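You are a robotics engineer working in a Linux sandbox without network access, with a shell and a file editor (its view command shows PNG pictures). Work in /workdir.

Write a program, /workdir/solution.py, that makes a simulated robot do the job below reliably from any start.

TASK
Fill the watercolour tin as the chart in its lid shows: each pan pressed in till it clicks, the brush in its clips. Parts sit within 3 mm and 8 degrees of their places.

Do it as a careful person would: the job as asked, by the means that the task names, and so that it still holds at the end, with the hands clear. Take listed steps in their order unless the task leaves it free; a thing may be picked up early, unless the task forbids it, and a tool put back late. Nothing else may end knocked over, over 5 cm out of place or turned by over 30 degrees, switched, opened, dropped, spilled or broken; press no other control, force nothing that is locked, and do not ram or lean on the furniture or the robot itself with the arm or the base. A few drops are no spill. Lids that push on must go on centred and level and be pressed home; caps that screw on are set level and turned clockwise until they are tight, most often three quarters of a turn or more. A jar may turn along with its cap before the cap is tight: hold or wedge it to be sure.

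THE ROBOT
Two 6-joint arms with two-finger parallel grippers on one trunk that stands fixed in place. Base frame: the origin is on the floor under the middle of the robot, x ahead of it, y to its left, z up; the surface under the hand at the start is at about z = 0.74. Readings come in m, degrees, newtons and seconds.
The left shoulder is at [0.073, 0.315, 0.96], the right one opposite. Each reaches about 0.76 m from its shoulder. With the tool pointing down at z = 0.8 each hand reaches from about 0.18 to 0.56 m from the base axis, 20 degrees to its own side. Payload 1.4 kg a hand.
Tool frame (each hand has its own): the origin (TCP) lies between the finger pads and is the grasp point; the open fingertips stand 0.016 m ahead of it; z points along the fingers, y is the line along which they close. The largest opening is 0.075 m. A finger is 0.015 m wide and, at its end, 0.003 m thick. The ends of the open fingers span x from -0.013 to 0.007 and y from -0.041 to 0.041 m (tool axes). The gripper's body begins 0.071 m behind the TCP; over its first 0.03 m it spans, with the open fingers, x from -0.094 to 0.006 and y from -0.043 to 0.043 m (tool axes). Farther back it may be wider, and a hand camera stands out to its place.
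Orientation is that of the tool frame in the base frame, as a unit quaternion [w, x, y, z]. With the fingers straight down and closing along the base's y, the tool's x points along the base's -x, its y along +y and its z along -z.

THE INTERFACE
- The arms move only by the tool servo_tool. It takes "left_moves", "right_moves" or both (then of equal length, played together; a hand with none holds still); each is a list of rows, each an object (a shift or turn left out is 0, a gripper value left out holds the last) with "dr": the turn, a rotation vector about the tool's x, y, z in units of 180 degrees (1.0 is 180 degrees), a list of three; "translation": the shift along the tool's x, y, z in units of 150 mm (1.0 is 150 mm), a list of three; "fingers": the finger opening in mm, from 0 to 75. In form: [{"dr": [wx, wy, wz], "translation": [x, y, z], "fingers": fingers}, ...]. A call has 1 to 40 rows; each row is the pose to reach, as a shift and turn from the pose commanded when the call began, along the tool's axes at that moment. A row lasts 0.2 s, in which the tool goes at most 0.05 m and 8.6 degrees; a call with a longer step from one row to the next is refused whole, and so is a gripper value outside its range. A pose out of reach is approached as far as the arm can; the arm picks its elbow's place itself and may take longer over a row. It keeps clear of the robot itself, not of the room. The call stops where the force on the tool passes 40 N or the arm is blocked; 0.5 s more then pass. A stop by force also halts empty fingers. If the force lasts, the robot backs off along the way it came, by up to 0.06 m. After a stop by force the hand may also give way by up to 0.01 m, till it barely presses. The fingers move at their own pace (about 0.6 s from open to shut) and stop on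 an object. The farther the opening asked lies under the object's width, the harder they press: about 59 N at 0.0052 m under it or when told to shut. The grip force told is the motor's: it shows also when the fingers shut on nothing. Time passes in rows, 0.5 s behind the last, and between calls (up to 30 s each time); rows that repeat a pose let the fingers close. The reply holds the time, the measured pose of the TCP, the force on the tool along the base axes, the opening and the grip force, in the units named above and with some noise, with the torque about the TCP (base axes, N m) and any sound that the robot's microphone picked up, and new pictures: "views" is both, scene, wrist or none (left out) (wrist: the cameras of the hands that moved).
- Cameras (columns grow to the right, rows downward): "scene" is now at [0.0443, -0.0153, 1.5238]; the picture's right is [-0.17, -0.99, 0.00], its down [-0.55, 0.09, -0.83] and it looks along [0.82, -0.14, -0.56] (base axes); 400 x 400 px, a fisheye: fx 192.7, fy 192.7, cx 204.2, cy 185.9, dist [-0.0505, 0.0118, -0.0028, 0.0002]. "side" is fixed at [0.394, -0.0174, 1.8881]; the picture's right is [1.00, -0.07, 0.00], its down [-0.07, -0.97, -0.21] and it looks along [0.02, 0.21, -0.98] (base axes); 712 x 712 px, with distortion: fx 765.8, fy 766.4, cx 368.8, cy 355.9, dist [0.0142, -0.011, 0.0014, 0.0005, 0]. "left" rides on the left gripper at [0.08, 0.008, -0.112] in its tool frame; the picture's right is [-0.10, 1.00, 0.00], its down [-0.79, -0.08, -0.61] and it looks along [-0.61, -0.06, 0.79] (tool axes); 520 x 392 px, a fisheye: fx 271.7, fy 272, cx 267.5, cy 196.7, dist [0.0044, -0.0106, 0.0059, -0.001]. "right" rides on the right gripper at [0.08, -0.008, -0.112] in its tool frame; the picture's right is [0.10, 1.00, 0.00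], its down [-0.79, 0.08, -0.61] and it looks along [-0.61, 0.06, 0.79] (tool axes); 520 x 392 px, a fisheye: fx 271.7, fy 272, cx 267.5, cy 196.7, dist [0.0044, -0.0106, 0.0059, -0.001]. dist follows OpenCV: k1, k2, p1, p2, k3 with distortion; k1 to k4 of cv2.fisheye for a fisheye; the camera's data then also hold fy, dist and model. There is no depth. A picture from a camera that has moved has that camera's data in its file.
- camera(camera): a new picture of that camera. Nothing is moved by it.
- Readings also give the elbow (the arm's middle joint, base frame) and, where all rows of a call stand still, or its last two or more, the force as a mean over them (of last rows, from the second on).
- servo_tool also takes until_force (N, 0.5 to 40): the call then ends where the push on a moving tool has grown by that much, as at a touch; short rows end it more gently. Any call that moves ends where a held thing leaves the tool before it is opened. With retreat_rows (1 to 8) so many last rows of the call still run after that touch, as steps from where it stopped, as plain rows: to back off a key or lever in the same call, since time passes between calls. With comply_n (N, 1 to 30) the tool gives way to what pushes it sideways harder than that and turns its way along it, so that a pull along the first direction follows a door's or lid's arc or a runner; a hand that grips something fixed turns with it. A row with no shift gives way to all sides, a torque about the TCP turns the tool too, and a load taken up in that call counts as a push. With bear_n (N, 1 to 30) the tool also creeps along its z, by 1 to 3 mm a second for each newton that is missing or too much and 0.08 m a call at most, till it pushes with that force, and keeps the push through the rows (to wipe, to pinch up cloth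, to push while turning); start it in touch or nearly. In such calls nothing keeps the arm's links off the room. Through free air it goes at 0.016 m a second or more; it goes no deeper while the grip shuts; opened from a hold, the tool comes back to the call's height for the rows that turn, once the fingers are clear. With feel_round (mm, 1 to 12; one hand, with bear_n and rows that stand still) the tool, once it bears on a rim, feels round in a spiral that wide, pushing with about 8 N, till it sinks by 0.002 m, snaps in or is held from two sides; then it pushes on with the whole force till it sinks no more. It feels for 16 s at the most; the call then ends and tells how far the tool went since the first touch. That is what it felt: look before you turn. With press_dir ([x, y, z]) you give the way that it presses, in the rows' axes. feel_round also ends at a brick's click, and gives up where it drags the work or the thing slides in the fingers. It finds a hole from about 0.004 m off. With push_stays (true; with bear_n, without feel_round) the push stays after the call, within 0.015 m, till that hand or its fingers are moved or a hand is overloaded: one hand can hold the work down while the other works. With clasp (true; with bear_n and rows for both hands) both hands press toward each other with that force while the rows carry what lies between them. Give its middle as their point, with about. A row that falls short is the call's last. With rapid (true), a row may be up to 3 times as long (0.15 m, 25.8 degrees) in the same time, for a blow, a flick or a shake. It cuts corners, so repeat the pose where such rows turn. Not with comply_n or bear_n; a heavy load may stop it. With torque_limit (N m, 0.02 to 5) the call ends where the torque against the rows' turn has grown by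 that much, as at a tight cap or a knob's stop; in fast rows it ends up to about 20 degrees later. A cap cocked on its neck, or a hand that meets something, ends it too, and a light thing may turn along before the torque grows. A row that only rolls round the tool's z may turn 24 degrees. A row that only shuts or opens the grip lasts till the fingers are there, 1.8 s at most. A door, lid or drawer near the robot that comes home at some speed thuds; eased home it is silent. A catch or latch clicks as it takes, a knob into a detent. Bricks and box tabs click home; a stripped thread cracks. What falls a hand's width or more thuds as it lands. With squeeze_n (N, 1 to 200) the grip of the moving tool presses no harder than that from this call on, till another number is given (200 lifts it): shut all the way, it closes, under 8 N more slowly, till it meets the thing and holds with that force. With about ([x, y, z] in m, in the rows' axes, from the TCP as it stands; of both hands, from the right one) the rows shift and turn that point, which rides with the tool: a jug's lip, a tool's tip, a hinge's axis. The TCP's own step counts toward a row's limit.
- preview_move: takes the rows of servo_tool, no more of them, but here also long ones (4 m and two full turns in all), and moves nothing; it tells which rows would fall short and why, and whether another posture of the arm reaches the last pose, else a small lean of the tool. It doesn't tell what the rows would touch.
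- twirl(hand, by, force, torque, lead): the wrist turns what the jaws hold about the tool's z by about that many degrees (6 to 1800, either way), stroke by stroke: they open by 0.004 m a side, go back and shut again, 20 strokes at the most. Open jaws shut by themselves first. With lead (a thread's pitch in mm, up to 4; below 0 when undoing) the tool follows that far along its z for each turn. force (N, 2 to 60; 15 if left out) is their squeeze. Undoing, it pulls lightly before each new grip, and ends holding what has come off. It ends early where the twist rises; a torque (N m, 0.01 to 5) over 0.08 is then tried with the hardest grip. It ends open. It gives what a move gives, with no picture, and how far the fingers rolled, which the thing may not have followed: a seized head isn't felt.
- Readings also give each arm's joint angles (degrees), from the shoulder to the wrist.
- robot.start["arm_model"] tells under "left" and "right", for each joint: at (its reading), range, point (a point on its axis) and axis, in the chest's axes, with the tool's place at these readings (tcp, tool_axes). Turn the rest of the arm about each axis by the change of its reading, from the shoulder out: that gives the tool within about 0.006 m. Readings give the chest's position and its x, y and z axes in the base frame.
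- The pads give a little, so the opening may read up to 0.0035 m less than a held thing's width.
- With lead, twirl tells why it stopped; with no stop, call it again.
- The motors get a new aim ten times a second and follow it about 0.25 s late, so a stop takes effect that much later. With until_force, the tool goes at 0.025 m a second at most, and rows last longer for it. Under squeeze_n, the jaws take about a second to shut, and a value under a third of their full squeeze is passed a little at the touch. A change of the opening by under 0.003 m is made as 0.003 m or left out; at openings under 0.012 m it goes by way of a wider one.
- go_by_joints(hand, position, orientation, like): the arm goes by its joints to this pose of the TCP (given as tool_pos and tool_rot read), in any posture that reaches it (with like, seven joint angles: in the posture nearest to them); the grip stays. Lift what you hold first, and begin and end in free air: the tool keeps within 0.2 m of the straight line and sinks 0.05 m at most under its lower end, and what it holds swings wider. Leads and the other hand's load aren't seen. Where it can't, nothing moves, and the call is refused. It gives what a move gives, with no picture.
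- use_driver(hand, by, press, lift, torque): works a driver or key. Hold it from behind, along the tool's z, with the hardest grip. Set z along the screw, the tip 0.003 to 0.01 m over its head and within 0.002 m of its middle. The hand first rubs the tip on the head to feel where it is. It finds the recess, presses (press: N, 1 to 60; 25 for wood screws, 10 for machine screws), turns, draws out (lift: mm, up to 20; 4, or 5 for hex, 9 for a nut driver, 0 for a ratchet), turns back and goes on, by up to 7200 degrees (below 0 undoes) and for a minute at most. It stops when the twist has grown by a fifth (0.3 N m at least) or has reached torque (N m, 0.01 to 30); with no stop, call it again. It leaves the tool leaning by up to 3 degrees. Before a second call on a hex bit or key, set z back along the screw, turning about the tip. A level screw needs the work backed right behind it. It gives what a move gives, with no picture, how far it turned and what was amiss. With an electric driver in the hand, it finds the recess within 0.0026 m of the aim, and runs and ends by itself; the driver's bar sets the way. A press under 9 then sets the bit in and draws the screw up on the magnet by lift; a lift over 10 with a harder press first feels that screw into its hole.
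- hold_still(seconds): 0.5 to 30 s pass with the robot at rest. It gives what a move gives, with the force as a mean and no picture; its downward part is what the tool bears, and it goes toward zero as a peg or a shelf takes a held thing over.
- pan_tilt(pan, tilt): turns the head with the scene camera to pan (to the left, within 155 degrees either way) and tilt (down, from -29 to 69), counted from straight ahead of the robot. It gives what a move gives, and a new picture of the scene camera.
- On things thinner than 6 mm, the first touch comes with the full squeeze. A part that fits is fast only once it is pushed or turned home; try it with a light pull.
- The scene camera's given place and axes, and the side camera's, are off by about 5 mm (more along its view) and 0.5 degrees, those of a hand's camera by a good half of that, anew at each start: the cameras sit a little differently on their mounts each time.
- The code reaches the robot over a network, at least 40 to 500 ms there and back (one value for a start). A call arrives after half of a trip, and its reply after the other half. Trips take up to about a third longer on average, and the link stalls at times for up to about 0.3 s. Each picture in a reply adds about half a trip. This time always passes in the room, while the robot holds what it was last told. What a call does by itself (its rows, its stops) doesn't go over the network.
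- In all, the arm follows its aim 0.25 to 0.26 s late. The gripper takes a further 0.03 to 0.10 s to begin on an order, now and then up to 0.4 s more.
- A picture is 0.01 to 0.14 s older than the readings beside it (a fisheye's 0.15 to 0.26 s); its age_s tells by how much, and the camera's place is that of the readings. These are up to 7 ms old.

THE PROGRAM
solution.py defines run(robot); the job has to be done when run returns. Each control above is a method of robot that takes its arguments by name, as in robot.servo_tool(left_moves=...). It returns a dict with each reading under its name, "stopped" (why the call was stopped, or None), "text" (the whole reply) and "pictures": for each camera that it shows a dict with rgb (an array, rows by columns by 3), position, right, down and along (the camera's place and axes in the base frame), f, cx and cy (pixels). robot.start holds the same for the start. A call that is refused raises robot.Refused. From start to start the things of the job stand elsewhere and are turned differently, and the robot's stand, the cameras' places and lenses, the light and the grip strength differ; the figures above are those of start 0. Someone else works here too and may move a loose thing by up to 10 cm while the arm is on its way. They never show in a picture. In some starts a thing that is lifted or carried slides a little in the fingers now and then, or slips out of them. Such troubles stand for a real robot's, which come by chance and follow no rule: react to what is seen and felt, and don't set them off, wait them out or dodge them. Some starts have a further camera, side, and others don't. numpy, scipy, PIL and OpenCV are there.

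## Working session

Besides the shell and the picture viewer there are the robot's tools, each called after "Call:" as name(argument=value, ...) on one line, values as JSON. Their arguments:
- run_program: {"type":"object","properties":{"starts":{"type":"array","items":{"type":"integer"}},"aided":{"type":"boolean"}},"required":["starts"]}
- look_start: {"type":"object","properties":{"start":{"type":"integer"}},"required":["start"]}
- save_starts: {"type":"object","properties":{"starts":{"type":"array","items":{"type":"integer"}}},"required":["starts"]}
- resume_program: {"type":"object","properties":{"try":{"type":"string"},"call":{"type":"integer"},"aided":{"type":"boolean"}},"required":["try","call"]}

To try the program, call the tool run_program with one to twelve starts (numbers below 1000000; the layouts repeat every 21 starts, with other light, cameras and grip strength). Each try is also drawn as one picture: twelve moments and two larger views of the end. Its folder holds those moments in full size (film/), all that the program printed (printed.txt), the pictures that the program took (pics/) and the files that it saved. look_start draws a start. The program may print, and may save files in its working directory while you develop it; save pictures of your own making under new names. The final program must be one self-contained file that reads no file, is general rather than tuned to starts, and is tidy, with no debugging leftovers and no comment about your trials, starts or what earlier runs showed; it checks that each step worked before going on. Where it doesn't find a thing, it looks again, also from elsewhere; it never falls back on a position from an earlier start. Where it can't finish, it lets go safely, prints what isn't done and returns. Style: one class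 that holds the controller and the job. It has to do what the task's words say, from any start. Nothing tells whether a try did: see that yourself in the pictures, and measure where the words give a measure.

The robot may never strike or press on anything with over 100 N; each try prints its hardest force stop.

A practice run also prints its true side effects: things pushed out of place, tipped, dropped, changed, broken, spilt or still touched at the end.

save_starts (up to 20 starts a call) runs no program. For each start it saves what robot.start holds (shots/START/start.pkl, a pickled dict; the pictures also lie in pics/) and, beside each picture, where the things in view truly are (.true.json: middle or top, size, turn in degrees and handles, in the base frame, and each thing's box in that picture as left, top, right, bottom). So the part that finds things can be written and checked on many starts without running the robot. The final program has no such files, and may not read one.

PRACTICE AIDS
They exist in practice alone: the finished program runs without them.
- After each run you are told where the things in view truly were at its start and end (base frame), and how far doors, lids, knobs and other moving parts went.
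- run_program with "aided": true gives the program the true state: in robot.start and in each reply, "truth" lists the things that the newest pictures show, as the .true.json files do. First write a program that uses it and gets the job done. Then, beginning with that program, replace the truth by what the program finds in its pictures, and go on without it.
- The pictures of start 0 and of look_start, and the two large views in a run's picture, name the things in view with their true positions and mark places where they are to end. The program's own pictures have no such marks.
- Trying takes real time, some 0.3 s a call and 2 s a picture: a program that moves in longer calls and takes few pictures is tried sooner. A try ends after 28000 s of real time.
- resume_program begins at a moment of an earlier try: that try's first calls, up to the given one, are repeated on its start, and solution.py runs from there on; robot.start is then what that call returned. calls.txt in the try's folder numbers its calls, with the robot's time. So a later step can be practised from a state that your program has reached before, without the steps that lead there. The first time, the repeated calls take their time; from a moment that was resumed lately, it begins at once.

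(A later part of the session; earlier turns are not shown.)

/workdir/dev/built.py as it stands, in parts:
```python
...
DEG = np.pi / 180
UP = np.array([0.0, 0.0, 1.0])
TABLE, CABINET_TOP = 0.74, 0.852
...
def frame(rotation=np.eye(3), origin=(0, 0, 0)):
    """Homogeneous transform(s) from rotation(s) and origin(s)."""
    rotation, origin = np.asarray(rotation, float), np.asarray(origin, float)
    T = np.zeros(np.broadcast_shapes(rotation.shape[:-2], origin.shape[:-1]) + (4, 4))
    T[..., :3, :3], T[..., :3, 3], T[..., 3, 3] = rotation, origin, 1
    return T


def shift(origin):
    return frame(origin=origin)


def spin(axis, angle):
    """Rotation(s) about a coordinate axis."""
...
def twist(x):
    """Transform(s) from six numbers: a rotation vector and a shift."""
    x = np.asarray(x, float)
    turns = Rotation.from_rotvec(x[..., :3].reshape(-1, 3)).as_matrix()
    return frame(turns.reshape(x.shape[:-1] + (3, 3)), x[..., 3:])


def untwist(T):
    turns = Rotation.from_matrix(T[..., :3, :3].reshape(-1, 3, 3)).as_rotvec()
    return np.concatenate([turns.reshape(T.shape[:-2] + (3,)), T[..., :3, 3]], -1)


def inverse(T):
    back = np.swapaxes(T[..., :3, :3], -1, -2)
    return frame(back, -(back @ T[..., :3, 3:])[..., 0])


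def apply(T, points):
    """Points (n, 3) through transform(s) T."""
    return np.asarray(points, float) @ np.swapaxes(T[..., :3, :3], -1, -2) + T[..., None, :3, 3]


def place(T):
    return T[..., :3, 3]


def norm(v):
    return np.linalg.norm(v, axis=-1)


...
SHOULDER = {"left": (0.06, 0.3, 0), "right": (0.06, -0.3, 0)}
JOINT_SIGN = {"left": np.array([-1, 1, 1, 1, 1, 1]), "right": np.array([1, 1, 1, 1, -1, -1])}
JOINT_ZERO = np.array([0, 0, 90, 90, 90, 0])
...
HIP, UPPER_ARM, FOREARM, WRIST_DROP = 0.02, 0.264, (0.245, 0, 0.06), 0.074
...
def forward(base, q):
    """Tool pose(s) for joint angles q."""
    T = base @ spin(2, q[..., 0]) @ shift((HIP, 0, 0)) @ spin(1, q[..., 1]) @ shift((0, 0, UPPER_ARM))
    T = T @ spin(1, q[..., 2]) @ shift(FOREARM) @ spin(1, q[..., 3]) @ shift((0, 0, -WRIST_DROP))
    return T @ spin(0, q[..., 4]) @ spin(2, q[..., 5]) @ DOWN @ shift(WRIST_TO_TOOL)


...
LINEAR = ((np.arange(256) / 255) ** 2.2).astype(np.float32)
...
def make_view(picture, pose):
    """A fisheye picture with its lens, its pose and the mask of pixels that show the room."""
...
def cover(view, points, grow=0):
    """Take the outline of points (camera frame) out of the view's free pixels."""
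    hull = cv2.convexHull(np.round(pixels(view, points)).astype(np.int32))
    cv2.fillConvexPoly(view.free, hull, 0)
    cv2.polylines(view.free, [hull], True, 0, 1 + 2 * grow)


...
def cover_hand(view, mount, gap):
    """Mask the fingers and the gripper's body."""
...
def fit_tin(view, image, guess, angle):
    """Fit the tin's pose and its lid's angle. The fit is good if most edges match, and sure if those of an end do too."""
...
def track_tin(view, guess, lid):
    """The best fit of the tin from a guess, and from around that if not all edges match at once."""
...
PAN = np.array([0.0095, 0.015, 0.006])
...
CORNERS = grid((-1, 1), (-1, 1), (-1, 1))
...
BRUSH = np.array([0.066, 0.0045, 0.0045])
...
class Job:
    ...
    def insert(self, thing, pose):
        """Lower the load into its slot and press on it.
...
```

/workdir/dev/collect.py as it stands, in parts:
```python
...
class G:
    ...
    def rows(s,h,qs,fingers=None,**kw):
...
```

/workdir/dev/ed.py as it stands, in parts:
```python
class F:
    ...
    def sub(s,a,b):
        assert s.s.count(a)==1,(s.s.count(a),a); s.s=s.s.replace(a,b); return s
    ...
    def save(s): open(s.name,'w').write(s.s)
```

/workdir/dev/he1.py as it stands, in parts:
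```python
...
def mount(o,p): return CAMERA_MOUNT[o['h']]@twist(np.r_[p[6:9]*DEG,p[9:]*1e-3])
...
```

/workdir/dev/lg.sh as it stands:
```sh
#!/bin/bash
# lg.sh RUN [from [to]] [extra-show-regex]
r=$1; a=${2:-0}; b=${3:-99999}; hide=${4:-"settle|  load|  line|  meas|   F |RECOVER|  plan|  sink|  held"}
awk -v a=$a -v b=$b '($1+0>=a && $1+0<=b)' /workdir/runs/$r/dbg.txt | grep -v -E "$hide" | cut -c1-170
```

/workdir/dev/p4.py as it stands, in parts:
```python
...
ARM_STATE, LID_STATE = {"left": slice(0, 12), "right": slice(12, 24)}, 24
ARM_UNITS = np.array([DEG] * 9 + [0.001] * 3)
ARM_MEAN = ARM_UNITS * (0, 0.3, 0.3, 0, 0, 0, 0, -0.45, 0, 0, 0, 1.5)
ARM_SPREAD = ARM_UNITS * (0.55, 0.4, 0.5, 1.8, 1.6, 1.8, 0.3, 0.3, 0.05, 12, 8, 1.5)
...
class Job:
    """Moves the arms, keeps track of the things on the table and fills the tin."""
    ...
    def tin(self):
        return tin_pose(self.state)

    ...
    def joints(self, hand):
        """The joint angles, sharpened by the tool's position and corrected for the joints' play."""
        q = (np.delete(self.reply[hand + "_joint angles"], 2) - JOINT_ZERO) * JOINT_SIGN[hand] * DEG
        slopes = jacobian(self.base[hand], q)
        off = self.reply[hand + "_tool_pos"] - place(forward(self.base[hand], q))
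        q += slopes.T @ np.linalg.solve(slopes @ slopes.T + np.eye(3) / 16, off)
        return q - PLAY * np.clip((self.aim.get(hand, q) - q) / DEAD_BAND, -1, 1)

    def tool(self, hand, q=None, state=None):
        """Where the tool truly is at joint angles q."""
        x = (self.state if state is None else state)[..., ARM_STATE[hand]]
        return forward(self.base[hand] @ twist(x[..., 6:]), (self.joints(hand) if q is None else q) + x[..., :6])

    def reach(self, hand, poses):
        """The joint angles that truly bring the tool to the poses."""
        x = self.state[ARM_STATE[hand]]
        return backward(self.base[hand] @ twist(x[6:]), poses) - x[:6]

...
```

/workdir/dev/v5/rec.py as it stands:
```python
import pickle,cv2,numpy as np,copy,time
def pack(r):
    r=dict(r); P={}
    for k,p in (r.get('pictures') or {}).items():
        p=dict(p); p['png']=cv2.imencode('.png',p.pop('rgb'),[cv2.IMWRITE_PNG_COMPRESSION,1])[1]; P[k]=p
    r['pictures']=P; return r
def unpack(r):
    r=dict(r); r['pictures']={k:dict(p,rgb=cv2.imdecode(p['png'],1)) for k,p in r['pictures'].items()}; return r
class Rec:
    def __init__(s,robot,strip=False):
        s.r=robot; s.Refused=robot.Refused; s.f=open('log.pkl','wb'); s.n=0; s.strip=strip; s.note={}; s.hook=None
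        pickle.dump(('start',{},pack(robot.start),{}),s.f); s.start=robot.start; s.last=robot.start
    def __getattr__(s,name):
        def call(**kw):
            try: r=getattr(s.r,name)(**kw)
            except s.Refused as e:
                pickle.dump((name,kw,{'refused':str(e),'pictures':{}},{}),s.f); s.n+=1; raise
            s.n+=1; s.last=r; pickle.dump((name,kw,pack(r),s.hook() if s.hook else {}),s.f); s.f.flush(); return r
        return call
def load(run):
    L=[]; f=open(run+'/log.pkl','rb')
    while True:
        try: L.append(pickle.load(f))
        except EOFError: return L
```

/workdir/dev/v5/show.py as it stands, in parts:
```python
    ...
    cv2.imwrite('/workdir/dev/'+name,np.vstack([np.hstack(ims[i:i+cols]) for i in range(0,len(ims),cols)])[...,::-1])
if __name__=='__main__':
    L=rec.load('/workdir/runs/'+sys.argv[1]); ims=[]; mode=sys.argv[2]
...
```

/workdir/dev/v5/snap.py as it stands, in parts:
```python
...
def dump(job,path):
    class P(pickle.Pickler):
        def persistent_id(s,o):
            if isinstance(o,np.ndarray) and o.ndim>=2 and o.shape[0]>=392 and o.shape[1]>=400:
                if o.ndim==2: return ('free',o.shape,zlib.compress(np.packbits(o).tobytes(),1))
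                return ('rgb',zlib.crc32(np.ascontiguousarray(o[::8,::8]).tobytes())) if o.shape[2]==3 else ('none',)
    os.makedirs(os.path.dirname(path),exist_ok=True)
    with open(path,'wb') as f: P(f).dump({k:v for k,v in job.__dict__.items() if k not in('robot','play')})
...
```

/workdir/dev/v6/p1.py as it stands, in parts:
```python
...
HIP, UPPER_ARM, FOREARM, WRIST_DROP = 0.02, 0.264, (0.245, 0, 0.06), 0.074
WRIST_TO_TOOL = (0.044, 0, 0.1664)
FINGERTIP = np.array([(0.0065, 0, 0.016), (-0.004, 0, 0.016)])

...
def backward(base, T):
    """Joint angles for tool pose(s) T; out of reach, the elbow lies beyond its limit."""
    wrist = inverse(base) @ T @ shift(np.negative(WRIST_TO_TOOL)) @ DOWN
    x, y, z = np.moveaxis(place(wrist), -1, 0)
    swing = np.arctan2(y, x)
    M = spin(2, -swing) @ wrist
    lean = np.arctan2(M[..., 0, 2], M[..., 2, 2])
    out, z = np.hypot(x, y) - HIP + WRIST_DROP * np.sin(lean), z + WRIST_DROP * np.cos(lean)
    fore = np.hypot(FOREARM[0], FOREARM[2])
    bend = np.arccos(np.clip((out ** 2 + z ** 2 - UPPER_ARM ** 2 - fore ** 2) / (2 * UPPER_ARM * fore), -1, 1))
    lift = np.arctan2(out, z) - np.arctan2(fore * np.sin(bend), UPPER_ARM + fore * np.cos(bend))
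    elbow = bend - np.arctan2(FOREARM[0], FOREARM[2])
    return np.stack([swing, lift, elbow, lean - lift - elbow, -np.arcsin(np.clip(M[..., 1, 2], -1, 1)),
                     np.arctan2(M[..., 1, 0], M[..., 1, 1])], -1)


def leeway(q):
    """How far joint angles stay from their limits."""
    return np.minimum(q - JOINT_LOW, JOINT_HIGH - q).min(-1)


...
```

```bash
cd /workdir/dev; cat > g3.py <<'E'
import sys,snap,dbg,p4,rec,glob,pickle
from p4 import *
np.set_printoptions(precision=1,suppress=True,linewidth=220)
run='/workdir/runs/'+sys.argv[1]; L=rec.load(run)
class R: start=rec.unpack(L[0][2])
j=Job(R); ref=L[int(sys.argv[2])][3]['state']
for n in range(int(sys.argv[2])-1,int(sys.argv[3])):
    e=L[n]; x=e[3]
    if not e[2]['pictures'] or not x['hand']: continue
    j.reply=rec.unpack(e[2]); j.hand=h=x['hand']; j.aim=x['qc']; j.state=L[n+1][3]['state']; j.mount=x['mount']
    v=make_view(j.reply['pictures'][h],j.tool(h)@j.mount[h]); cover_hand(v,j.mount[h],j.reply[h+'_finger_gap'])
    f=track_tin(v,j.tin,j.state[24])
    if not f.good: print(n,'nofit'); continue
    j.state=ref; cam=j.tin@inverse(inverse(v.pose)@f.pose); T=cam@inverse(j.mount[h]); M=j.tool(h); q=j.joints(h)
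    S=spin(2,q[0]); d=(place(T)-place(M))@S[:3,:3]; r=untwist(T@inverse(M))[:3]@S[:3,:3]
    t=[t for t in e[2]['truth'] if t['name']=='watercolour tin']
    print(n,h[0],q/DEG,'d',d*1e3,'rot',r/DEG,'dq',(j.reach(h,T)-q)/DEG,'aim',((j.aim[h]-q)/DEG)[1:4],f.count,f.shown,t and t[0]['centre'],e[2]['chest position'])
E
OPENBLAS_NUM_THREADS=1 python g3.py 034_start57 48 135
```

```text
48 l [ -1.5  55.  -46.3 -15.8   0.8  -0.7] d [-3.9 -0.1  0.8] rot [-0.  -0.1 -0.1] dq [-0.  -1.8  3.  -1.4 -0.  -0.1] aim [ 1.2 -0.5  0.6] 150 178 [0.51, 0.04, 0.746] [0.0, 0.0001, 0.9599]
50 nofit
52 nofit
54 nofit
60 l [-26.2  55.4 -50.5 -27.3   0.   26.2] d [-4.6 -0.3 -0.3] rot [ 0.1  0.2 -0.1] dq [-0.1 -1.6  3.  -1.2  0.1 -0.1] aim [ 1.4 -0.6  0.7] 192 193 [0.51, 0.04, 0.746] [0.0, 0.0001, 0.9599]
62 l [-29.7  70.6 -55.7 -41.1  13.   27.8] d [-6.6  1.1 -0.6] rot [-0.5 -0.2 -0.2] dq [ 0.3 -3.9  7.9 -4.3 -0.6 -0.2] aim [ 1.4 -1.  -1.3] 126 153 [0.51, 0.04, 0.746] [0.0, 0.0001, 0.9599]
65 l [-29.8  75.3 -62.2 -39.7  13.7  27.8] d [-11.9   0.9  -2.5] rot [-0.5 -0.1 -0.2] dq [ 0.3 -7.2 14.9 -7.9 -0.6 -0.2] aim [-1.  -1.  -0.1] 117 139 [0.51, 0.04, 0.746] [0.0, 0.0001, 0.9599]
70 l [-56.5  32.1 -10.1 -28.    0.3 -34.2] d [ 0.4  0.6 -0.4] rot [-0.1  0.2 -0. ] dq [ 0.1  0.3 -0.3  0.2 -0.1 -0.1] aim [-1.8  0.4 -0.6] 208 218 [0.51, 0.04, 0.746] [0.0, 0.0001, 0.9599]
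72 l [-29.3  67.2 -49.2 -44.5  13.5  28.1] d [-4.1  0.1 -0.1] rot [-0.4 -0.2 -0.2] dq [ 0.2 -2.1  4.2 -2.3 -0.5 -0.2] aim [ 1.8 -1.8 -0.9] 120 149 [0.51, 0.04, 0.746] [0.0, 0.0001, 0.9599]
75 l [-29.3  73.7 -58.2 -41.8  12.2  28.1] d [-8.8  0.4 -2.3] rot [-0.5 -0.1 -0.2] dq [ 0.2 -5.  10.5 -5.7 -0.6 -0.2] aim [-1.6 -0.7 -0.2] 113 138 [0.51, 0.04, 0.746] [0.0, 0.0001, 0.9599]
84 l [-29.3  77.5 -63.7 -40.8  12.6  28.3] d [-14.1  -0.6  -1.9] rot [-0.3 -0.1 -0.2] dq [ 0.1 -8.6 17.7 -9.3 -0.4 -0.1] aim [-0.2 -0.3  0.1] 114 134 [0.51, 0.04, 0.746] [-0.0001, 0.0001, 0.9599]
88 l [-42.3  21.2   6.4 -33.2   0.4 -43.3] d [ 0.2 -0.2 -0.3] rot [-0.1  0.1 -0.2] dq [-0.   0.1 -0.1  0.1 -0.1 -0.2] aim [-2.   0.9 -1.1] 208 236 [0.51, 0.04, 0.746] [0.0, 0.0001, 0.9599]
96 l [-36.1  15.2  17.6 -37.4   0.8 -48.9] d [1.  0.  0.7] rot [-0.1 -0.2 -0.1] dq [ 0.1 -0.  -0.2  0.  -0.1 -0.2] aim [ 1.3 -1.3  1.2] 90 107 [0.51, 0.04, 0.746] [0.0, 0.0001, 0.9599]
98 l [-35.3  15.5  17.3 -37.3   0.3 -47. ] d [ 1.4 -0.9  0.2] rot [ 0.  -0.2 -0.1] dq [-0.2  0.  -0.1 -0.1  0.   0.1] aim [ 1.1 -1.1  0.9] 84 100 [0.51, 0.04, 0.746] [0.0, 0.0001, 0.9599]
100 l [-23.2  14.7  43.1 -69.8 -23.5 -72.6] d [ 2.2 -1.9 -1.4] rot [-0.4 -0.6 -0.2] dq [-0.2  0.3  0.2 -1.  -0.4  0. ] aim [ 1.1 -0.2 -1.1] 148 177 [0.51, 0.04, 0.746] [0.0, 0.0001, 0.9599]
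102 l [-23.2  20.5  43.2 -77.7 -23.5 -70.9] d [ 2.9 -3.  -1.9] rot [-0.4 -0.7 -0. ] dq [-0.4  0.5  0.1 -1.5 -0.3  0.5] aim [ 0.3 -0.3 -0.8] 114 133 [0.51, 0.04, 0.746] [0.0, 0.0001, 0.9599]
108 l [-25.8  54.7 -49.  -28.2   0.5  26.1] d [-3.9  0.9  0. ] rot [0.1 0.4 0. ] dq [ 0.1 -1.   1.8 -0.4  0.1 -0.1] aim [ 1.9 -1.9  1.6] 189 190 [0.51, 0.04, 0.746] [0.0, 0.0001, 0.9599]
110 l [-29.9  69.8 -54.8 -41.6  13.   28.1] d [-5.8  1.5 -0.2] rot [-0.5  0.1 -0.2] dq [ 0.3 -2.9  5.8 -2.9 -0.7 -0.3] aim [ 2.4 -2.3 -0.3] 125 153 [0.51, 0.04, 0.746] [0.0, 0.0001, 0.9599]
113 l [-30.   72.  -54.8 -44.7  14.   28.1] d [-6.8  1.5 -1.8] rot [-0.4 -0.1 -0. ] dq [ 0.3 -3.6  7.6 -4.1 -0.4 -0.1] aim [-1.2 -0.9  0.3] 117 139 [0.51, 0.04, 0.746] [0.0, 0.0001, 0.9599]
120 l [-30.1  78.1 -65.4 -38.2  14.2  28.3] d [-14.9   0.6  -1.7] rot [-0.3 -0.4 -0.2] dq [  0.2  -9.8  20.  -10.7  -0.4  -0.2] aim [-0.1  1.4 -1.4] 107 132 [0.509, 0.04, 0.746] [-0.0001, 0.0001, 0.9599]
```

```bash
cd /workdir/dev; cat > g4.py <<'E'
import sys,snap,dbg,p4,rec,glob,pickle
from p4 import *
np.set_printoptions(precision=1,suppress=True,linewidth=220)
run='/workdir/runs/'+sys.argv[1]; L=rec.load(run)
class R: start=rec.unpack(L[0][2])
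j=Job(R)
for n in map(int,sys.argv[2:]):
    e=L[n]; x=e[3]; h=x['hand']; r=e[2]; j.reply=r; j.aim=x['qc']
    q=(np.delete(r[h+'_joint angles'],2)-JOINT_ZERO)*JOINT_SIGN[h]*DEG
    T=forward(j.base[h],q); Rr=Rotation.from_quat(np.roll(r[h+'_tool_rot'],-1)).as_matrix()
    el=place(j.base[h]@spin(2,q[0])@shift((HIP,0,0))@spin(1,q[1])@shift((0,0,UPPER_ARM)))
    print(n,q/DEG,'joints',(j.joints(h)-q)/DEG,'off',(r[h+'_tool_pos']-place(T))*1e3,untwist(frame(Rr.T@T[:3,:3]))[:3]/DEG,'elbow',(r[h+'_elbow']-el)*1e3,r[h+'_contact_force'],r[h+'_moment'])
print(L[120][2]['text'])
print(R.start['arm_model']['left'])
E
OPENBLAS_NUM_THREADS=1 python g4.py 034_start57 48 60 62 65 70 72 75 84 96 120
```

```text
48 [ -1.6  55.  -46.3 -15.7   0.7  -0.6] joints [ 0.1 -0.   0.  -0.1  0.1 -0.1] off [-0.2 -0.3 -0.1] [ 0.  -0.1 -0.1] elbow [-0.2 -0.6 -0.4] [-7.7, 0.0, -1.9] [0.05, -0.05, -0.03]
60 [-26.2  55.5 -50.5 -27.2  -0.1  26.3] joints [-0.  -0.1  0.  -0.1  0.1 -0.1] off [-0.2 -0.4  0. ] [-0.  -0.  -0.1] elbow [-0.2 -0.3  0.5] [-7.7, 4.2, -2.2] [0.07, -0.08, -0.02]
62 [-29.8  70.6 -55.7 -41.2  13.2  27.9] joints [ 0.1 -0.   0.   0.1 -0.2 -0.1] off [-0.3 -0.1 -0.2] [ 0.1 -0.1  0.1] elbow [-0.3 -0.5  0.3] [-5.8, 5.1, 0.0] [0.02, 0.05, -0.02]
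65 [-29.8  75.3 -62.2 -39.7  13.8  27.9] joints [ 0.   0.   0.   0.  -0.1 -0.1] off [-0.6 -0.6  0.2] [-0.  -0.  -0.1] elbow [ 0.1 -0.3  0.2] [6.2, -2.6, -1.0] [0.04, 0.07, -0.07]
70 [-56.5  32.1 -10.1 -28.1   0.2 -34.3] joints [-0.   0.  -0.   0.1  0.1  0.1] off [-0.2 -0.3  0.2] [-0.   0.1 -0. ] elbow [-0.6 -0.5  0.3] [3.2, -5.0, 0.7] [0.09, -0.01, 0.04]
72 [-29.2  67.3 -49.2 -44.6  13.7  28.2] joints [-0.1 -0.1  0.   0.1 -0.2 -0.1] off [-0.1 -0.8  0.6] [-0.1  0.1  0. ] elbow [-0.1 -0.7  0.3] [-8.3, 4.5, 0.4] [0.03, 0.05, -0.05]
75 [-29.3  73.7 -58.2 -41.8  12.3  28.2] joints [-0.   0.  -0.  -0.  -0.1 -0.1] off [0.5 0.  0.3] [ 0.   0.1 -0. ] elbow [-0.3 -0.2  0. ] [6.6, -4.9, -1.2] [0.01, 0.06, -0.03]
84 [-29.3  77.5 -63.7 -40.8  12.7  28.3] joints [-0.  -0.   0.   0.  -0.1 -0. ] off [-0.2  0.   0.6] [ 0.  -0.  -0.1] elbow [-0.1 -0.1 -0.1] [5.1, -3.8, 2.7] [0.11, 0.12, -0.01]
96 [-36.2  15.3  17.6 -37.3   1.  -48.8] joints [ 0.1 -0.1  0.  -0.1 -0.2 -0.1] off [ 0.2 -0.3  0.2] [-0. -0. -0.] elbow [-0.4 -0.1  0.6] [-2.6, 2.8, -0.4] [-0.08, -0.04, -0.06]
120 [-30.1  78.2 -65.3 -38.3  14.3  28.3] joints [-0.  -0.1 -0.1  0.1 -0.1 -0. ] off [-0.2 -0.7  0.8] [-0.2  0.   0. ] elbow [ 0.  -0.7  0. ] [3.3, -1.6, 3.2] [0.01, 0.11, -0.08]
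time: 368.7
left_tool_pos: [0.5883, 0.0172, 0.7847]
left_tool_rot: [0.25, -0.012, 0.968, -0.002]
left_contact_force: [3.3, -1.6, 3.2]
left_mean force: [4.03, -2.13, 2.88]
left_moment: [0.01, 0.11, -0.08]
left_finger_gap: 0.0289
left_finger_force: 56.0
left_joint angles: [30.1, 78.2, 0.0, 24.7, 51.7, 104.3, 28.3]
left_elbow: [0.3009, 0.1598, 1.0139]
right_tool_pos: [0.2471, -0.4693, 0.9717]
right_tool_rot: [0.016, 0.37, 0.929, -0.005]
right_contact_force: [-0.7, 0.3, 0.4]
right_mean force: [-0.01, -0.46, -0.26]
right_moment: [0.0, 0.03, 0.02]
right_finger_gap: 0.0751
right_finger_force: 0.0
right_joint angles: [-42.4, 3.6, 0.0, 102.5, 72.1, 89.9, 1.1]
right_elbow: [0.0869, -0.3249, 1.2229]
left joints allow a turn about the tool's z of: [10.0, -90.0]
chest position: [-0.0001, 0.0001, 0.9599]
chest axes: [[1.0, 0.0, 0.0001], [0.0, 1.0, 0.0], [-0.0001, 0.0, 1.0]]
head pan, tilt: [-0.1, 62.0]
{'at': [-49.35, 21.71, 0.0, 84.03, 73.07, 90.94, -48.37], 'range': [[-148.0, 173.0], [-88.0, 118.0], [0.0, 0.0], [2.0, 175.0], [-88.0, 88.0], [2.0, 178.0], [-118.0, 118.0]], 'point': [[0.06, 0.3, -0.0409], [0.073, 0.3152, 0.0], [0.073, 0.3152, 0.0], [0.1367, 0.3893, 0.2453], [0.3009, 0.5805, 0.2366], [0.3276, 0.6117, 0.1634], [0.3019, 0.5826, 0.1273]], 'axis': [[0.0, 0.0, -1.0], [-0.7587, 0.6514, 0.0], [0.0, 0.0, 0.0], [-0.7587, 0.6514, 0.0], [-0.7587, 0.6514, 0.0], [0.6513, 0.7586, 0.0208], [-0.001, -0.0265, 0.9997]], 'slides': [False, False, False, False, False, False, False], 'tcp': [0.258, 0.5854, -0.0037], 'tool_axes': [[-0.9999, -0.0173, -0.0015], [-0.0173, 0.9995, 0.0265], [0.001, 0.0265, -0.9997]]}
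```

```bash
cd /workdir/dev; cat > g5.py <<'E'
import sys,snap,dbg,p4,rec,glob,pickle
from p4 import *
from multiprocessing import Pool
def work(run):
    try: L=rec.load(run)
    except Exception: return None
    class R: start=rec.unpack(L[0][2])
    j=Job(R); rows=[]
    for n in range(18,len(L)-1):
        e=L[n]; x=e[3]
        if not e[2]['pictures'] or not x or not x['hand'] or x['hand'] not in e[2]['pictures']: continue
        t=[t for t in e[2].get('truth',[]) if t['name']=='watercolour tin']
        if not t or t[0]['tilt']>0 or abs(t[0]['centre'][2]-.746)>1e-4: continue
        j.reply=rec.unpack(e[2]); j.hand=h=x['hand']; j.aim=x['qc']; j.state=L[n+1][3]['state']; j.mount=x['mount']
        v=make_view(j.reply['pictures'][h],j.tool(h)@j.mount[h]); cover_hand(v,j.mount[h],j.reply[h+'_finger_gap'])
        if x['held'] is not None: cover(v,apply(inverse(v.pose)@j.tool(h)@x['held'],CORNERS*((BRUSH if x['slot']==8 else PAN)+0.002)),1)
        f=fit_tin(v,cv2.GaussianBlur(LINEAR[v.rgb.min(2)],(0,0),0.7),j.tin,j.state[24])
        if not f.sure or f.count<80 or f.count<.75*f.shown: continue
        rows.append(dict(n=n,h=h,q=j.joints(h),seen=j.mount[h]@inverse(v.pose)@f.pose,noise=np.linalg.inv(f.stiffness)[:6,:6],c=t[0]['centre'],yaw=t[0]['yaw'],aim=j.aim[h].copy()))
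    return run.split('/')[-1],dict(rows=rows,base=j.base,state=L[-1][3]['state'])
if __name__=='__main__':
    with Pool(2) as p: D=dict(r for r in p.map(work,sorted(glob.glob('/workdir/runs/03[024]_start*'))) if r)
    pickle.dump(D,open('g5.pkl','wb')); print({k:len(v['rows']) for k,v in D.items()})
E
time OPENBLAS_NUM_THREADS=1 python g5.py
cat > g6.py <<'E'
import pickle,sys
from p4 import *
from scipy.optimize import least_squares as LS
np.set_printoptions(precision=1,suppress=True,linewidth=220)
D=pickle.load(open('g5.pkl','rb'))
def jac6(base,q):
    T=forward(base,q[...,None,:]+np.vstack([np.zeros(6),1e-5*np.eye(6)]))
    r=untwist(T[...,1:,:,:]@inverse(T[...,:1,:,:]))[...,:3]
    return np.swapaxes(np.concatenate([place(T[...,1:,:,:])-place(T[...,:1,:,:]),r],-1),-1,-2)/1e-5
def A(base,q,x,p): return forward(base@twist(x[6:]),q+x[:6])
def B(base,q,x,p):
    J=jac6(base,q); W=np.array([1,1,1,p[1],p[1],p[1]])[:,None]; J=J*W
    d=(np.swapaxes(J,-1,-2)@np.linalg.solve(J@np.swapaxes(J,-1,-2)+p[0]**2*np.eye(6),np.tile(np.r_[x[9:],0,0,0],(len(q),1))[...,None]))[...,0]
    return forward(base@twist(np.r_[x[6:9],0,0,0]),q+x[:6]+d)
def fit(d,model,p,show=False):
    R=d['rows']; hands=[h for h in SHOULDER if any(r['h']==h for r in R)]
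    G={h:{k:np.array([r[k] for r in R if r['h']==h]) for k in R[0]} for h in hands}
    for h,g in G.items():
        g['W']=np.linalg.inv(np.linalg.cholesky(4*g['noise']+np.diag([.2*DEG]*2+[.4*DEG]+[.0007]*3)**2))
    def res(z,raw=False):
        out=[];pri=[z[:24],z[24:]/.3]; RAW={}
        for h,g in G.items():
            x=ARM_MEAN+ARM_SPREAD*z[ARM_STATE[h]]
            tin=shift(g['c']*(1,1,0)+TABLE*UP)@spin(2,(g['yaw']+z[24])*DEG)
            T=model(d['base'][h],g['q'],x,p); off=untwist(inverse(T@g['seen'])@tin)
            r=(g['W']@off[...,None])[...,0]; s=norm(r)[:,None]; out.append((r*np.sqrt(12*np.log1p(s**2/12))/s).ravel())
            RAW[h]=(x,g,place(tin@inverse(g['seen']))-place(T))
        return RAW if raw else np.concatenate(out+pri)
    s=LS(res,np.zeros(25),max_nfev=12)
    return s.cost*2,res(s.x,True)
if __name__=='__main__':
    for k,d in D.items():
        c,R=fit(d,A,None)
        for h,(x,g,e) in R.items():
            u=np.stack([np.cos(g['q'][:,0]),np.sin(g['q'][:,0]),0*g['q'][:,0]],1); rad=(e*u).sum(1)*1e3; q2=g['q'][:,2]/DEG
            far,near=q2<-52,q2>-35
            if far.sum()>2 and near.sum()>3: print(k,h,'shift %.1f'%((u[far]@x[9:]).mean()*1e3),'far-near %.1f'%(np.median(rad[far])-np.median(rad[near])),x/ARM_UNITS)
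E
time OPENBLAS_NUM_THREADS=1 python g6.py | sort -k4 -n
```

```text
{'030_start23': 1, '030_start24': 0, '030_start25': 2, '030_start26': 3, '030_start31': 3, '030_start32': 2, '030_start34': 3, '030_start36': 0, '032_start12': 61, '032_start14': 66, '032_start16': 43, '032_start17': 39, '032_start18': 47, '032_start19': 58, '032_start20': 80, '032_start6': 60, '032_start8': 40, '032_start9': 32, '034_start47': 55, '034_start49': 47, '034_start55': 32, '034_start57': 60, '034_start58': 35, '034_start62': 64, '034_start64': 44, '034_start65': 50, '034_start66': 46, '034_start67': 31, '034_start70': 53, '034_start76': 42}
034_start49 left shift -9.7 far-near -0.7 [  0.9   0.7  -0.5  -1.8  -1.9   1.2   0.3  -0.5   0.  -10.2   0.5   2.9]
034_start70 left shift -9.6 far-near -0.6 [ 0.6  0.7 -0.5 -1.9 -1.9  1.4  0.3 -0.5  0.  -9.1  3.1  3.1]
032_start14 left shift 0.8 far-near -2.0 [-0.1  1.1 -0.4  0.9  0.   1.5  0.1 -0.8 -0.   3.6  2.2  2.1]
032_start18 left shift 2.0 far-near 0.0 [-0.   0.9  0.2  0.4 -0.2  1.2  0.5 -1.3 -0.   2.8  0.6  1.7]
032_start8 left shift 2.3 far-near -0.5 [ 0.1  0.6  0.6 -0.1 -1.  -1.4  0.3 -0.9  0.   4.1  0.2  3.1]
034_start49 right shift 2.8 far-near -1.2 [-0.3  0.9 -0.3  1.8  1.1 -2.3 -0.1 -0.6 -0.   6.7 -4.   1.4]
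034_start67 right shift 3.1 far-near 0.1 [-1.   0.5  0.2  1.3  3.2  0.7 -0.1 -0.5 -0.   5.6 -2.7  0.7]
034_start70 right shift 4.2 far-near -1.4 [-0.4  0.7 -0.3  1.9  1.1 -2.4 -0.3 -0.4 -0.   6.7 -2.6  1.5]
034_start64 right shift 4.7 far-near -0.9 [ 0.   0.6 -0.5  1.8  0.5  0.4 -0.2 -0.3  0.   5.5 -1.8  1. ]
032_start19 right shift 5.2 far-near -0.5 [-0.1  0.4  0.1  1.  -0.5  3.  -0.5 -0.7 -0.   2.8  5.   1.3]
032_start18 right shift 5.8 far-near -1.1 [-0.1  0.7 -0.6  2.5  0.6 -1.  -0.5 -0.3 -0.   8.4 -3.2  2.1]
034_start65 left shift 6.5 far-near -2.1 [-0.3  1.6 -0.5  2.2  0.5 -3.6  0.4 -1.  -0.   7.8 -0.5  3.2]
032_start20 left shift 6.7 far-near -2.2 [-0.1  1.9 -0.4  2.2  1.1  1.7  0.1 -1.3 -0.   8.  -0.5  4.1]
034_start57 left shift 9.9 far-near -4.4 [ 0.4  1.8 -1.3  4.9 -1.3  0.8  0.1 -0.9  0.  14.   4.7 -0.4]
real	1m30.279s
user	2m43.875s
sys	0m7.721s

real	0m6.188s
user	0m6.106s
sys	0m0.070s
```

```bash
cd /workdir/dev; cat > g7.py <<'E'
from g6 import *
import g6
from multiprocessing import Pool
K=[k for k,d in D.items() if len(d['rows'])>20]
def C(base,q,x,p):
    # shift fades along the reach as the elbow straightens
    J=jac6(base,q); W=np.array([1,1,1,p[1],p[1],p[1]])[:,None]; J=J*W
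    d=(J@np.swapaxes(J,-1,-2)@np.linalg.solve(J@np.swapaxes(J,-1,-2)+p[0]**2*np.eye(6),np.tile(np.r_[x[9:],0,0,0],(len(q),1))[...,None]))[...,0]
    return shift(d[:,:3])@forward(base@twist(np.r_[x[6:9],0,0,0]),q+x[:6])
def E(base,q,x,p):
    # wrist offsets turn the tool about a point near the TCP, realised by damped least squares
    T0=forward(base,q); T1=forward(base,q+x[:6]*(0,0,0,1,1,1)); e=(place(T0)-place(T1))*p[2]
    J=jac6(base,q); W=np.array([1,1,1,p[1],p[1],p[1]])[:,None]; J=J*W
    d=(np.swapaxes(J,-1,-2)@np.linalg.solve(J@np.swapaxes(J,-1,-2)+p[0]**2*np.eye(6),np.c_[e,0*e][...,None]))[...,0]
    return forward(base@twist(x[6:]),q+x[:6]+d)
def job(a):
    m,p=a; cs=[fit(D[k],globals()[m],p)[0] for k in K]; return m,p,np.sum(cs),np.round(cs).astype(int)
if __name__=='__main__':
    print(K)
    with Pool(2) as P:
        for r in P.imap(job,eval(sys.argv[1])): print(r[0],r[1],'%.0f'%r[2],r[3],flush=True)
E
time OPENBLAS_NUM_THREADS=1 python g7.py "[('A',None)]+[('B',(l,w)) for l in (.01,.02,.04,.07) for w in (.3,1)]+[('C',(.03,1)),('C',(.05,1)),('E',(.03,1,1)),('E',(.03,1,.3))]"
```

```text
['032_start12', '032_start14', '032_start16', '032_start17', '032_start18', '032_start19', '032_start20', '032_start6', '032_start8', '032_start9', '034_start47', '034_start49', '034_start55', '034_start57', '034_start58', '034_start62', '034_start64', '034_start65', '034_start66', '034_start67', '034_start70', '034_start76']
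A None 4321 [178 276 150  86 228 213 348 233 118 129 191 168 104 475 103 238 153 311 223 110 167 119]
B (0.01, 0.3) 3979 [175 276 150  86 221 211 338 223 114 129 182 157 102 268 103 238 151 268 206 109 154 116]
B (0.01, 1) 3963 [175 276 150  86 219 210 340 221 114 129 182 158 102 259 103 240 150 265 207 109 154 115]
B (0.02, 0.3) 4126 [179 276 151  86 227 218 347 229 116 130 182 171 104 319 104 248 151 264 225 110 172 117]
B (0.02, 1) 4060 [180 275 150  86 221 215 352 222 115 129 181 173 103 275 103 250 150 254 229 109 173 114]
B (0.04, 0.3) 4654 [201 275 154  88 243 245 403 255 128 132 190 215 114 398 105 300 161 270 302 113 235 126]
B (0.04, 1) 4658 [211 273 155  89 235 246 424 249 129 132 192 231 113 338 105 312 158 248 325 114 259 122]
B (0.07, 0.3) 5461 [239 279 160  92 259 283 504 308 148 136 215 268 131 497 110 397 186 293 379 119 313 146]
B (0.07, 1) 5780 [268 274 164  94 258 300 561 332 155 136 239 293 138 503 111 438 190 288 418 122 347 150]
C (0.03, 1) 4368 [201 273 152  87 219 224 375 226 120 130 184 215 104 324 103 269 150 252 299 110 237 115]
C (0.05, 1) 4956 [238 272 159  91 236 260 462 261 135 132 200 257 119 347 106 352 162 248 373 115 303 128]
E (0.03, 1, 1) 6101 [268 565 160  94 247 240 466 374 138 226 317 300 120 660 108 314 196 391 325 200 260 132]
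E (0.03, 1, 0.3) 4548 [183 305 151  85 227 213 372 254 117 138 216 196 107 486 103 248 159 325 239 119 182 121]
real	1m36.587s
user	3m3.475s
sys	0m0.129s
```

```bash
cd /workdir/dev; cat >> g7.py <<'E'
E
python - <<'E'
s=open('g7.py').read()
s=s.replace("def job(a):",'''def dls(base,q,e,p):
    J=jac6(base,q)*np.array([1,1,1,p[1],p[1],p[1]])[:,None]; e=e*np.array([1,1,1,p[1],p[1],p[1]])
    return (np.swapaxes(J,-1,-2)@np.linalg.solve(J@np.swapaxes(J,-1,-2)+p[0]**2*np.eye(6),(e+0*q)[...,None]))[...,0]
def B2(base,q,x,p):
    d=dls(base,q+x[:6],np.r_[x[9:],0,0,0],p); return forward(base@twist(np.r_[x[6:9],0,0,0]),q+x[:6]+d)
def B3(base,q,x,p):
    d=0*q
    for _ in range(4): d=.5*d+.5*dls(base,q+x[:6]+d,np.r_[x[9:],0,0,0],p) if _ else dls(base,q+x[:6],np.r_[x[9:],0,0,0],p)
    return forward(base@twist(np.r_[x[6:9],0,0,0]),q+x[:6]+d)
def B4(base,q,x,p):
    T=forward(base,q+x[:6]); G=forward(base@twist(x[6:]),q+x[:6]); e=np.c_[place(G)-place(T),untwist(G@inverse(T))[:,:3]]
    return forward(base,q+x[:6]+dls(base,q,e,p))
def job(a):''')
open('g7.py','w').write(s)
E
time OPENBLAS_NUM_THREADS=1 python g7.py "[('B',(l,1)) for l in (.002,.006,.014)]+[('B2',(l,1)) for l in (.005,.01,.015)]+[('B3',(l,1)) for l in (.01,.02)]+[('B4',(l,1)) for l in (.005,.01,.015)]+[('B',(.01,3))]"
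```

```text
['032_start12', '032_start14', '032_start16', '032_start17', '032_start18', '032_start19', '032_start20', '032_start6', '032_start8', '032_start9', '034_start47', '034_start49', '034_start55', '034_start57', '034_start58', '034_start62', '034_start64', '034_start65', '034_start66', '034_start67', '034_start70', '034_start76']
B (0.002, 1) 3964 [174 277 149  86 219 209 338 221 114 129 182 158 102 263 103 238 151 270 204 109 153 115]
B (0.006, 1) 3961 [175 276 149  86 219 210 338 221 114 129 182 157 102 260 103 238 151 268 204 109 153 115]
B (0.014, 1) 3984 [177 276 150  86 220 211 343 221 114 129 181 162 102 263 103 243 150 261 212 109 158 114]
B2 (0.005, 1) 3941 [174 276 150  86 219 209 332 218 113 129 180 158 102 259 103 236 151 264 204 109 154 115]
B2 (0.01, 1) 3942 [174 276 150  86 219 210 334 218 114 129 179 158 102 258 103 238 150 260 206 109 154 114]
B2 (0.015, 1) 3970 [176 275 150  86 219 212 338 218 114 129 178 162 102 265 103 242 150 255 212 109 159 114]
B3 (0.01, 1) 4345 [185 275 150  86 226 217 368 243 120 128 199 183 104 357 103 258 153 318 250 111 189 120]
B3 (0.02, 1) 4221 [189 274 151  86 219 216 366 226 118 129 189 190 102 288 103 262 150 274 264 109 199 115]
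B4 (0.005, 1) 3962 [173 276 150  85 220 210 337 221 114 129 182 158 102 262 103 238 151 268 204 110 154 115]
B4 (0.01, 1) 3964 [174 276 150  86 220 210 339 221 114 129 182 159 102 260 103 240 151 265 207 109 155 115]
B4 (0.015, 1) 3994 [176 275 151  86 220 212 343 221 114 130 181 164 102 266 103 244 150 259 214 110 160 114]
B (0.01, 3) 3963 [175 276 150  86 219 210 340 221 114 129 181 158 102 259 103 240 150 265 207 109 154 115]
real	1m40.107s
user	3m10.407s
sys	0m0.111s
```

```bash
cd /workdir/dev; for r in $(grep -l -E "heard.*(pop|thud)" ../runs/0[23]*_start*/dbg.txt); do b=$(basename $(dirname $r)); echo "== $b $(grep -E 'heard.*(pop|thud)' $r | tr -s ' ' | tr '\n' ';')"; done; for r in $(grep -l -E "heard.*(pop|thud)" ../runs/03[24]*_start*/dbg.txt); do b=$(basename $(dirname $r)); echo "== $b"; ./lg.sh $b 0 9999 "settle|  load|  meas|   F |RECOVER|  held|  line|  plan" | grep -B6 -A9 -E "heard.*(pop|thud)"; done | cut -c1-120
```

```text
== 020_start30 302 heard thud;
== 026_start27 303 heard pop;
== 032_start14 175 heard pop;
== 032_start17 126 heard pop;
== 032_start20 584 heard thud;
== 034_start58 219 heard pop;
== 034_start76 428 heard pop;
== 032_start14
149   DONE crimson pan true [ 0.3 -0.4  0. ] yaw 0 tilt 0
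149 HANDLE cobalt pan t=362 err [-0.2 -1.5  0.1] tilt 0/0
160   sink n1 [1.5 2.  0.4] 
172   sink n1 [-1.   0.9  1.4] true [ 0.3 -0.9  2. ] yaw 0 tilt 3
174    heard snap
175   UNSEAT cobalt pan
175    heard pop
182   sink n1 [-1.1 -1.3  0.3] true [ 0.3 -0.9  2. ] yaw 0 tilt 2
184    heard snap
186   DONE cobalt pan true [ 0.3 -0.9  0. ] yaw 0 tilt 0
186 HANDLE cadmium pan t=448 err [ 2.   0.2 -7.9] tilt 0/0
195   sink n1 [ 0.3 -1.1  0.1] 
207   sink n1 [-0.8 -0.4  1.4] true [ 0.2 -0.6  3. ] yaw 0 tilt 1
221   sink n1 [-2.2 -0.9  0.5] true [-0.8 -1.5  2. ] yaw 0 tilt 1
240   sink n5 [ 0.2 -1.7  2. ] true [2.3 0.3 4. ] yaw 0 tilt 1
248   review err [0.3 1.9 0. ] tilt 0/1 True
== 032_start17
 92   sink n2 [ 1.1  0.4 -0.8] 
104   sink n1 [-0.9 -0.1  0.3] true [-0.  -0.6  1. ] yaw 1 tilt 0
114   sink n1 [-1.3 -0.3  1. ] true [0.4 0.2 1. ] yaw 0 tilt 1
123   sink n1 [1.4 0.8 0.7] true [-0.5  0.7  1. ] yaw 0 tilt 1
125    heard snap
126   UNSEAT crimson pan
126    heard pop
127    heard snap
127   DONE crimson pan true [-0.  -0.6  0. ] yaw 0 tilt 0
127 HANDLE cobalt pan t=314 err [ 0.2  1.  -1.5] tilt 37/32
141   sink n2 [0.2 0.1 0.5] 
145   no tin False
152   sink n5 [-0.5 -1.9  2.3] true [ 30.8 254.2  -2. ] yaw 63 tilt 12
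156   no tin False
156   review err [-0.6 -0.  -0.6] tilt 0/0 False
156   left cobalt pan true [ 29.  255.1  -5. ] yaw 64 tilt 0
== 032_start20
562   review err [ 0.   0.9 -0.4] tilt 0/23 False
562   left travel brush true [ 5.7 -0.9  0. ] yaw 0 tilt 23
562 HANDLE travel brush t=1639 err [ 0.   0.9 -0.4] tilt 0/23
564   clips 50 2 [ 5.6 -0.3  0. ] true [ 5.7 -0.9  0. ] yaw 0 tilt 23
574   sink n5 [0.9 0.5 3. ] 
579   sink n5 [1.  0.5 3.1] 
584    heard thud
584 A step failed: stopped in row 8 (right hand): the held thing left the tool; the commanded pose is now the measured o
586 A step failed: the fingers do not hold the thing
590   stock [ 271.1 -263.2  999.4] []
590 HANDLE travel brush t=1710 err [-1.8 -0.2 -1.2] tilt 0/124
592   clips 12 2 [ 6.3  3.3 -0. ] true [258.2 -16.9  -8. ] yaw 62 tilt 124
598   sink n1 [-0.1  1.9  0.4] 
613   sink n2 [-1.1 -0.8  1.5] true [ 2.1 -0.8  2. ] yaw 0 tilt 129
620   clips 50 2 [ 2.2 -0.1  0. ] true [ 3.  -0.3  0. ] yaw 0 tilt 127
620   review err [-0.2  1.6 -0. ] tilt 0/127 False
== 034_start58
192 HANDLE viridian pan t=514 err [-0.3  1.6  0.1] tilt 1/0
201   sink n1 [-1.4 -0.3 -1.4] 
214   sink n1 [-0.5 -0.1  1.2] true [-2.4  0.4  3. ] yaw 0 tilt 1
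217    heard snap
219   UNSEAT cobalt pan
219   UNSEAT viridian pan
219    heard pop
222   review err [1.1 0.2 1. ] tilt 0/0 True
222   left viridian pan true [-0.4 -0.2  1. ] yaw 0 tilt 0
222 HANDLE viridian pan t=592 err [1.1 0.2 1. ] tilt 0/0
222   POKE true [-0.4 -0.2  1. ] yaw 0 tilt 0
233   sink n5 [ 0.  -0.6  2.7] 
235    heard snap
236   DONE viridian pan true [-0.4 -0.2  0. ] yaw 0 tilt 0
236 HANDLE cobalt pan t=626 err [0.9 0.4 2. ] tilt 0/0
236   POKE true [-0.3 -0.1  0. ] yaw 0 tilt 0
== 034_start76
397   sink n1 [0.2 0.2 0.5] true [-0.2  0.5  1. ] yaw 1 tilt 2
406   sink n1 [-0.   0.4  1. ] true [-0.  -0.8  1. ] yaw -1 tilt 2
425   sink n2 [-1.2 -1.3  0.5] true [-0.  -0.8  2. ] yaw -1 tilt 2
427    heard snap
428   UNSEAT umber pan
428   UNSEAT lampblack pan
428    heard pop
429    heard snap
429   DONE lampblack pan true [-0.7 -1.5  0. ] yaw -1 tilt 0
429 HANDLE umber pan t=1110 err [ 0.5 -0.7  0. ] tilt 0/0
429   POKE true [-0.7 -1.2  0. ] yaw -1 tilt 0
440   sink n2 [-1.1 -0.8  1.7] 
448   review err [-0.1  0.1  2. ] tilt 0/0 True
448   left umber pan true [ 0.  -0.5  0. ] yaw 0 tilt 0
448 HANDLE umber pan t=1152 err [-0.1  0.1  2. ] tilt 0/0
448   POKE true [ 0.  -0.5  0. ] yaw 0 tilt 0
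```

```bash
cd /workdir/dev; cat ed.py; ./lg.sh 026_start27 280 330 "settle|  load|  meas|RECOVER|  held|  line" | cut -c1-130; python - <<'E'
from ed import F
F('p1.py').sub('''FINGERTIP = np.array(''','''STRAIGHT_ELBOW = -np.arctan2(FOREARM[0], FOREARM[2])
FINGERTIP = np.array(''').sub('''    elbow = bend - np.arctan2(FOREARM[0], FOREARM[2])
''','''    elbow = bend + STRAIGHT_ELBOW
''').sub('''def leeway(q):''','''def stretched(q, distance):
    """Joint angles that move the wrist this much farther from the shoulder."""
    half = (q[..., 2] - STRAIGHT_ELBOW) / 2
    change = np.arccos(np.minimum(np.cos(half) + distance / (2 * UPPER_ARM), 1)) - half
    return q + change[..., None] * (0, -0.98, 2, -1.02, 0, 0)


def shortfall(q, offset):
    """How much of an offset of the arm's base the wrist loses as the elbow nears full stretch."""
    half = (q[..., 2] - STRAIGHT_ELBOW) / 2
    along = np.sin(q[..., 1] + half) * (offset[..., 0] * np.cos(q[..., 0]) + offset[..., 1] * np.sin(q[..., 0]))
    return along ** 2 * np.cos(half) / (4 * UPPER_ARM * np.sin(half) ** 2 + 0.002)


def leeway(q):''').save()
s=open('g7.py').read()
s=s.replace("def job(a):",'''def S(base,q,x,p):
    q=q+x[:6]; return forward(base@twist(x[6:]),stretched(q,-p*shortfall(q,x[9:])))
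def job(a):''')
open('g7.py','w').write(s)
E
OPENBLAS_NUM_THREADS=1 python g7.py "[('S',p) for p in (.7,1,1.3,1.7)]"; python - <<'E'
import sys; sys.path.insert(0,'/workdir/dev')
import rec
L=rec.load('/workdir/runs/032_start20')
for n in range(560,645):
    t=[t for t in L[n][2].get('truth',[]) if t['name'] in('watercolour tin','travel brush')]
    if L[n][2]['pictures']: print(n,[(x['centre'],x['yaw'],x['tilt']) for x in t])
E
```

```text
class F:
    def __init__(s,name): s.name='/workdir/dev/'+name; s.s=open(s.name).read()
    def sub(s,a,b):
        assert s.s.count(a)==1,(s.s.count(a),a); s.s=s.s.replace(a,b); return s
    def between(s,a,b,new):
        assert s.s.count(a)==1,(s.s.count(a),a)
        i=s.s.index(a); k=s.s.index(b,i+1); s.s=s.s[:i]+new+s.s[k:]; return s
    def save(s): open(s.name,'w').write(s.s)
289   sink n1 [ 1.7 -0.3 -2.4] 
290   plan left final 1.1 pitch 1 w 30 [-23.3  62.  -31.  -33.8   0.2  14.8]
293   plan left final 1.0 pitch 1 w 30 [-23.3  61.5 -30.2 -34.3   0.2  14.7]
303    heard pop
303   sink n2 [-0.5  0.4  0.3] true [-0.6  0.   3. ] yaw -1 tilt 1
304    F [-3.1, 0.7, 10.0] press 0.7636 true [-0.6  0.   3. ] yaw -1 tilt 1
305    F [-1.3, -0.1, 2.4] press 0.7663 true [-0.6  0.   3. ] yaw -1 tilt 1
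309   review err [-0.1  0.4  0. ] tilt 0/0 True true [ 0.5 -0.8  1. ] yaw 1 tilt 0
309   left umber pan true [ 0.5 -0.8  1. ] yaw 1 tilt 0
309 FETCH crimson pan t=784
309   plan left final 0.5 pitch 5 w 30 [-26.2  38.9  11.4 -57.6   1.3  17.7]
311   plan left final 0.5 pitch 5 w 30 [-26.2  38.9  11.4 -57.6   1.3  17.7]
321   sink n3 [ 1.  -0.8  0.3] 
322   plan left final 0.4 pitch 5 w 30 [-26.2  38.8  11.5 -57.9   1.4  17.7]
325   plan left final 0.4 pitch 6 w 30 [-26.1  37.9  13.  -59.1   1.5  17.7]
['032_start12', '032_start14', '032_start16', '032_start17', '032_start18', '032_start19', '032_start20', '032_start6', '032_start8', '032_start9', '034_start47', '034_start49', '034_start55', '034_start57', '034_start58', '034_start62', '034_start64', '034_start65', '034_start66', '034_start67', '034_start70', '034_start76']
S 0.7 4049 [174 276 150  86 221 210 333 223 115 129 184 159 103 329 103 229 151 287 206 109 156 116]
S 1 3956 [173 276 150  86 219 209 328 219 114 129 182 158 102 268 103 231 151 275 204 109 156 115]
S 1.3 3928 [172 276 149  86 217 208 326 216 113 129 179 159 102 261 103 235 150 263 204 109 156 114]
S 1.7 3966 [171 276 149  86 217 207 326 214 112 129 176 161 101 309 103 242 150 250 206 108 158 113]
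562 [([0.489, -0.065, 0.746], -123.0, 0), ([0.46, -0.053, 0.752], -123.0, 23)]
564 [([0.489, -0.065, 0.746], -123.0, 0), ([0.46, -0.053, 0.752], -123.0, 23)]
566 [([0.489, -0.065, 0.746], -123.0, 0), ([0.46, -0.053, 0.752], -123.0, 23)]
568 [([0.489, -0.065, 0.746], -123.0, 0), ([0.46, -0.053, 0.752], -123.0, 23)]
583 [([0.489, -0.065, 0.746], -123.0, 0), ([0.357, -0.251, 0.885], 124.0, 26)]
590 [([0.489, -0.065, 0.746], -123.0, 0), ([0.309, -0.256, 0.744], 119.0, 124)]
592 [([0.489, -0.065, 0.746], -123.0, 0), ([0.309, -0.256, 0.744], 119.0, 124)]
594 [([0.489, -0.065, 0.746], -123.0, 0), ([0.309, -0.256, 0.744], 119.0, 124)]
596 [([0.489, -0.065, 0.746], -123.0, 0), ([0.309, -0.256, 0.744], 119.0, 124)]
602 [([0.489, -0.065, 0.746], -123.0, 0), ([0.446, -0.057, 0.886], -123.0, 125)]
604 [([0.489, -0.065, 0.746], -123.0, 0), ([0.458, -0.051, 0.785], -123.0, 128)]
606 [([0.489, -0.065, 0.746], -123.0, 0), ([0.464, -0.05, 0.766], -123.0, 128)]
610 [([0.489, -0.065, 0.746], -123.0, 0), ([0.465, -0.05, 0.76], -123.0, 128)]
620 [([0.489, -0.065, 0.746], -123.0, 0), ([0.462, -0.051, 0.752], -123.0, 127)]
624 [([0.489, -0.065, 0.746], -123.0, 0), ([0.462, -0.051, 0.752], -123.0, 127)]
626 [([0.489, -0.065, 0.746], -123.0, 0), ([0.462, -0.051, 0.752], -123.0, 127)]
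629 [([0.489, -0.065, 0.746], -123.0, 0), ([0.462, -0.051, 0.752], -123.0, 127)]
636 [([0.489, -0.065, 0.746], -123.0, 0), ([0.45, -0.037, 0.89], -122.0, 117)]
638 [([0.489, -0.065, 0.746], -123.0, 0), ([0.46, -0.046, 0.781], -123.0, 124)]
```

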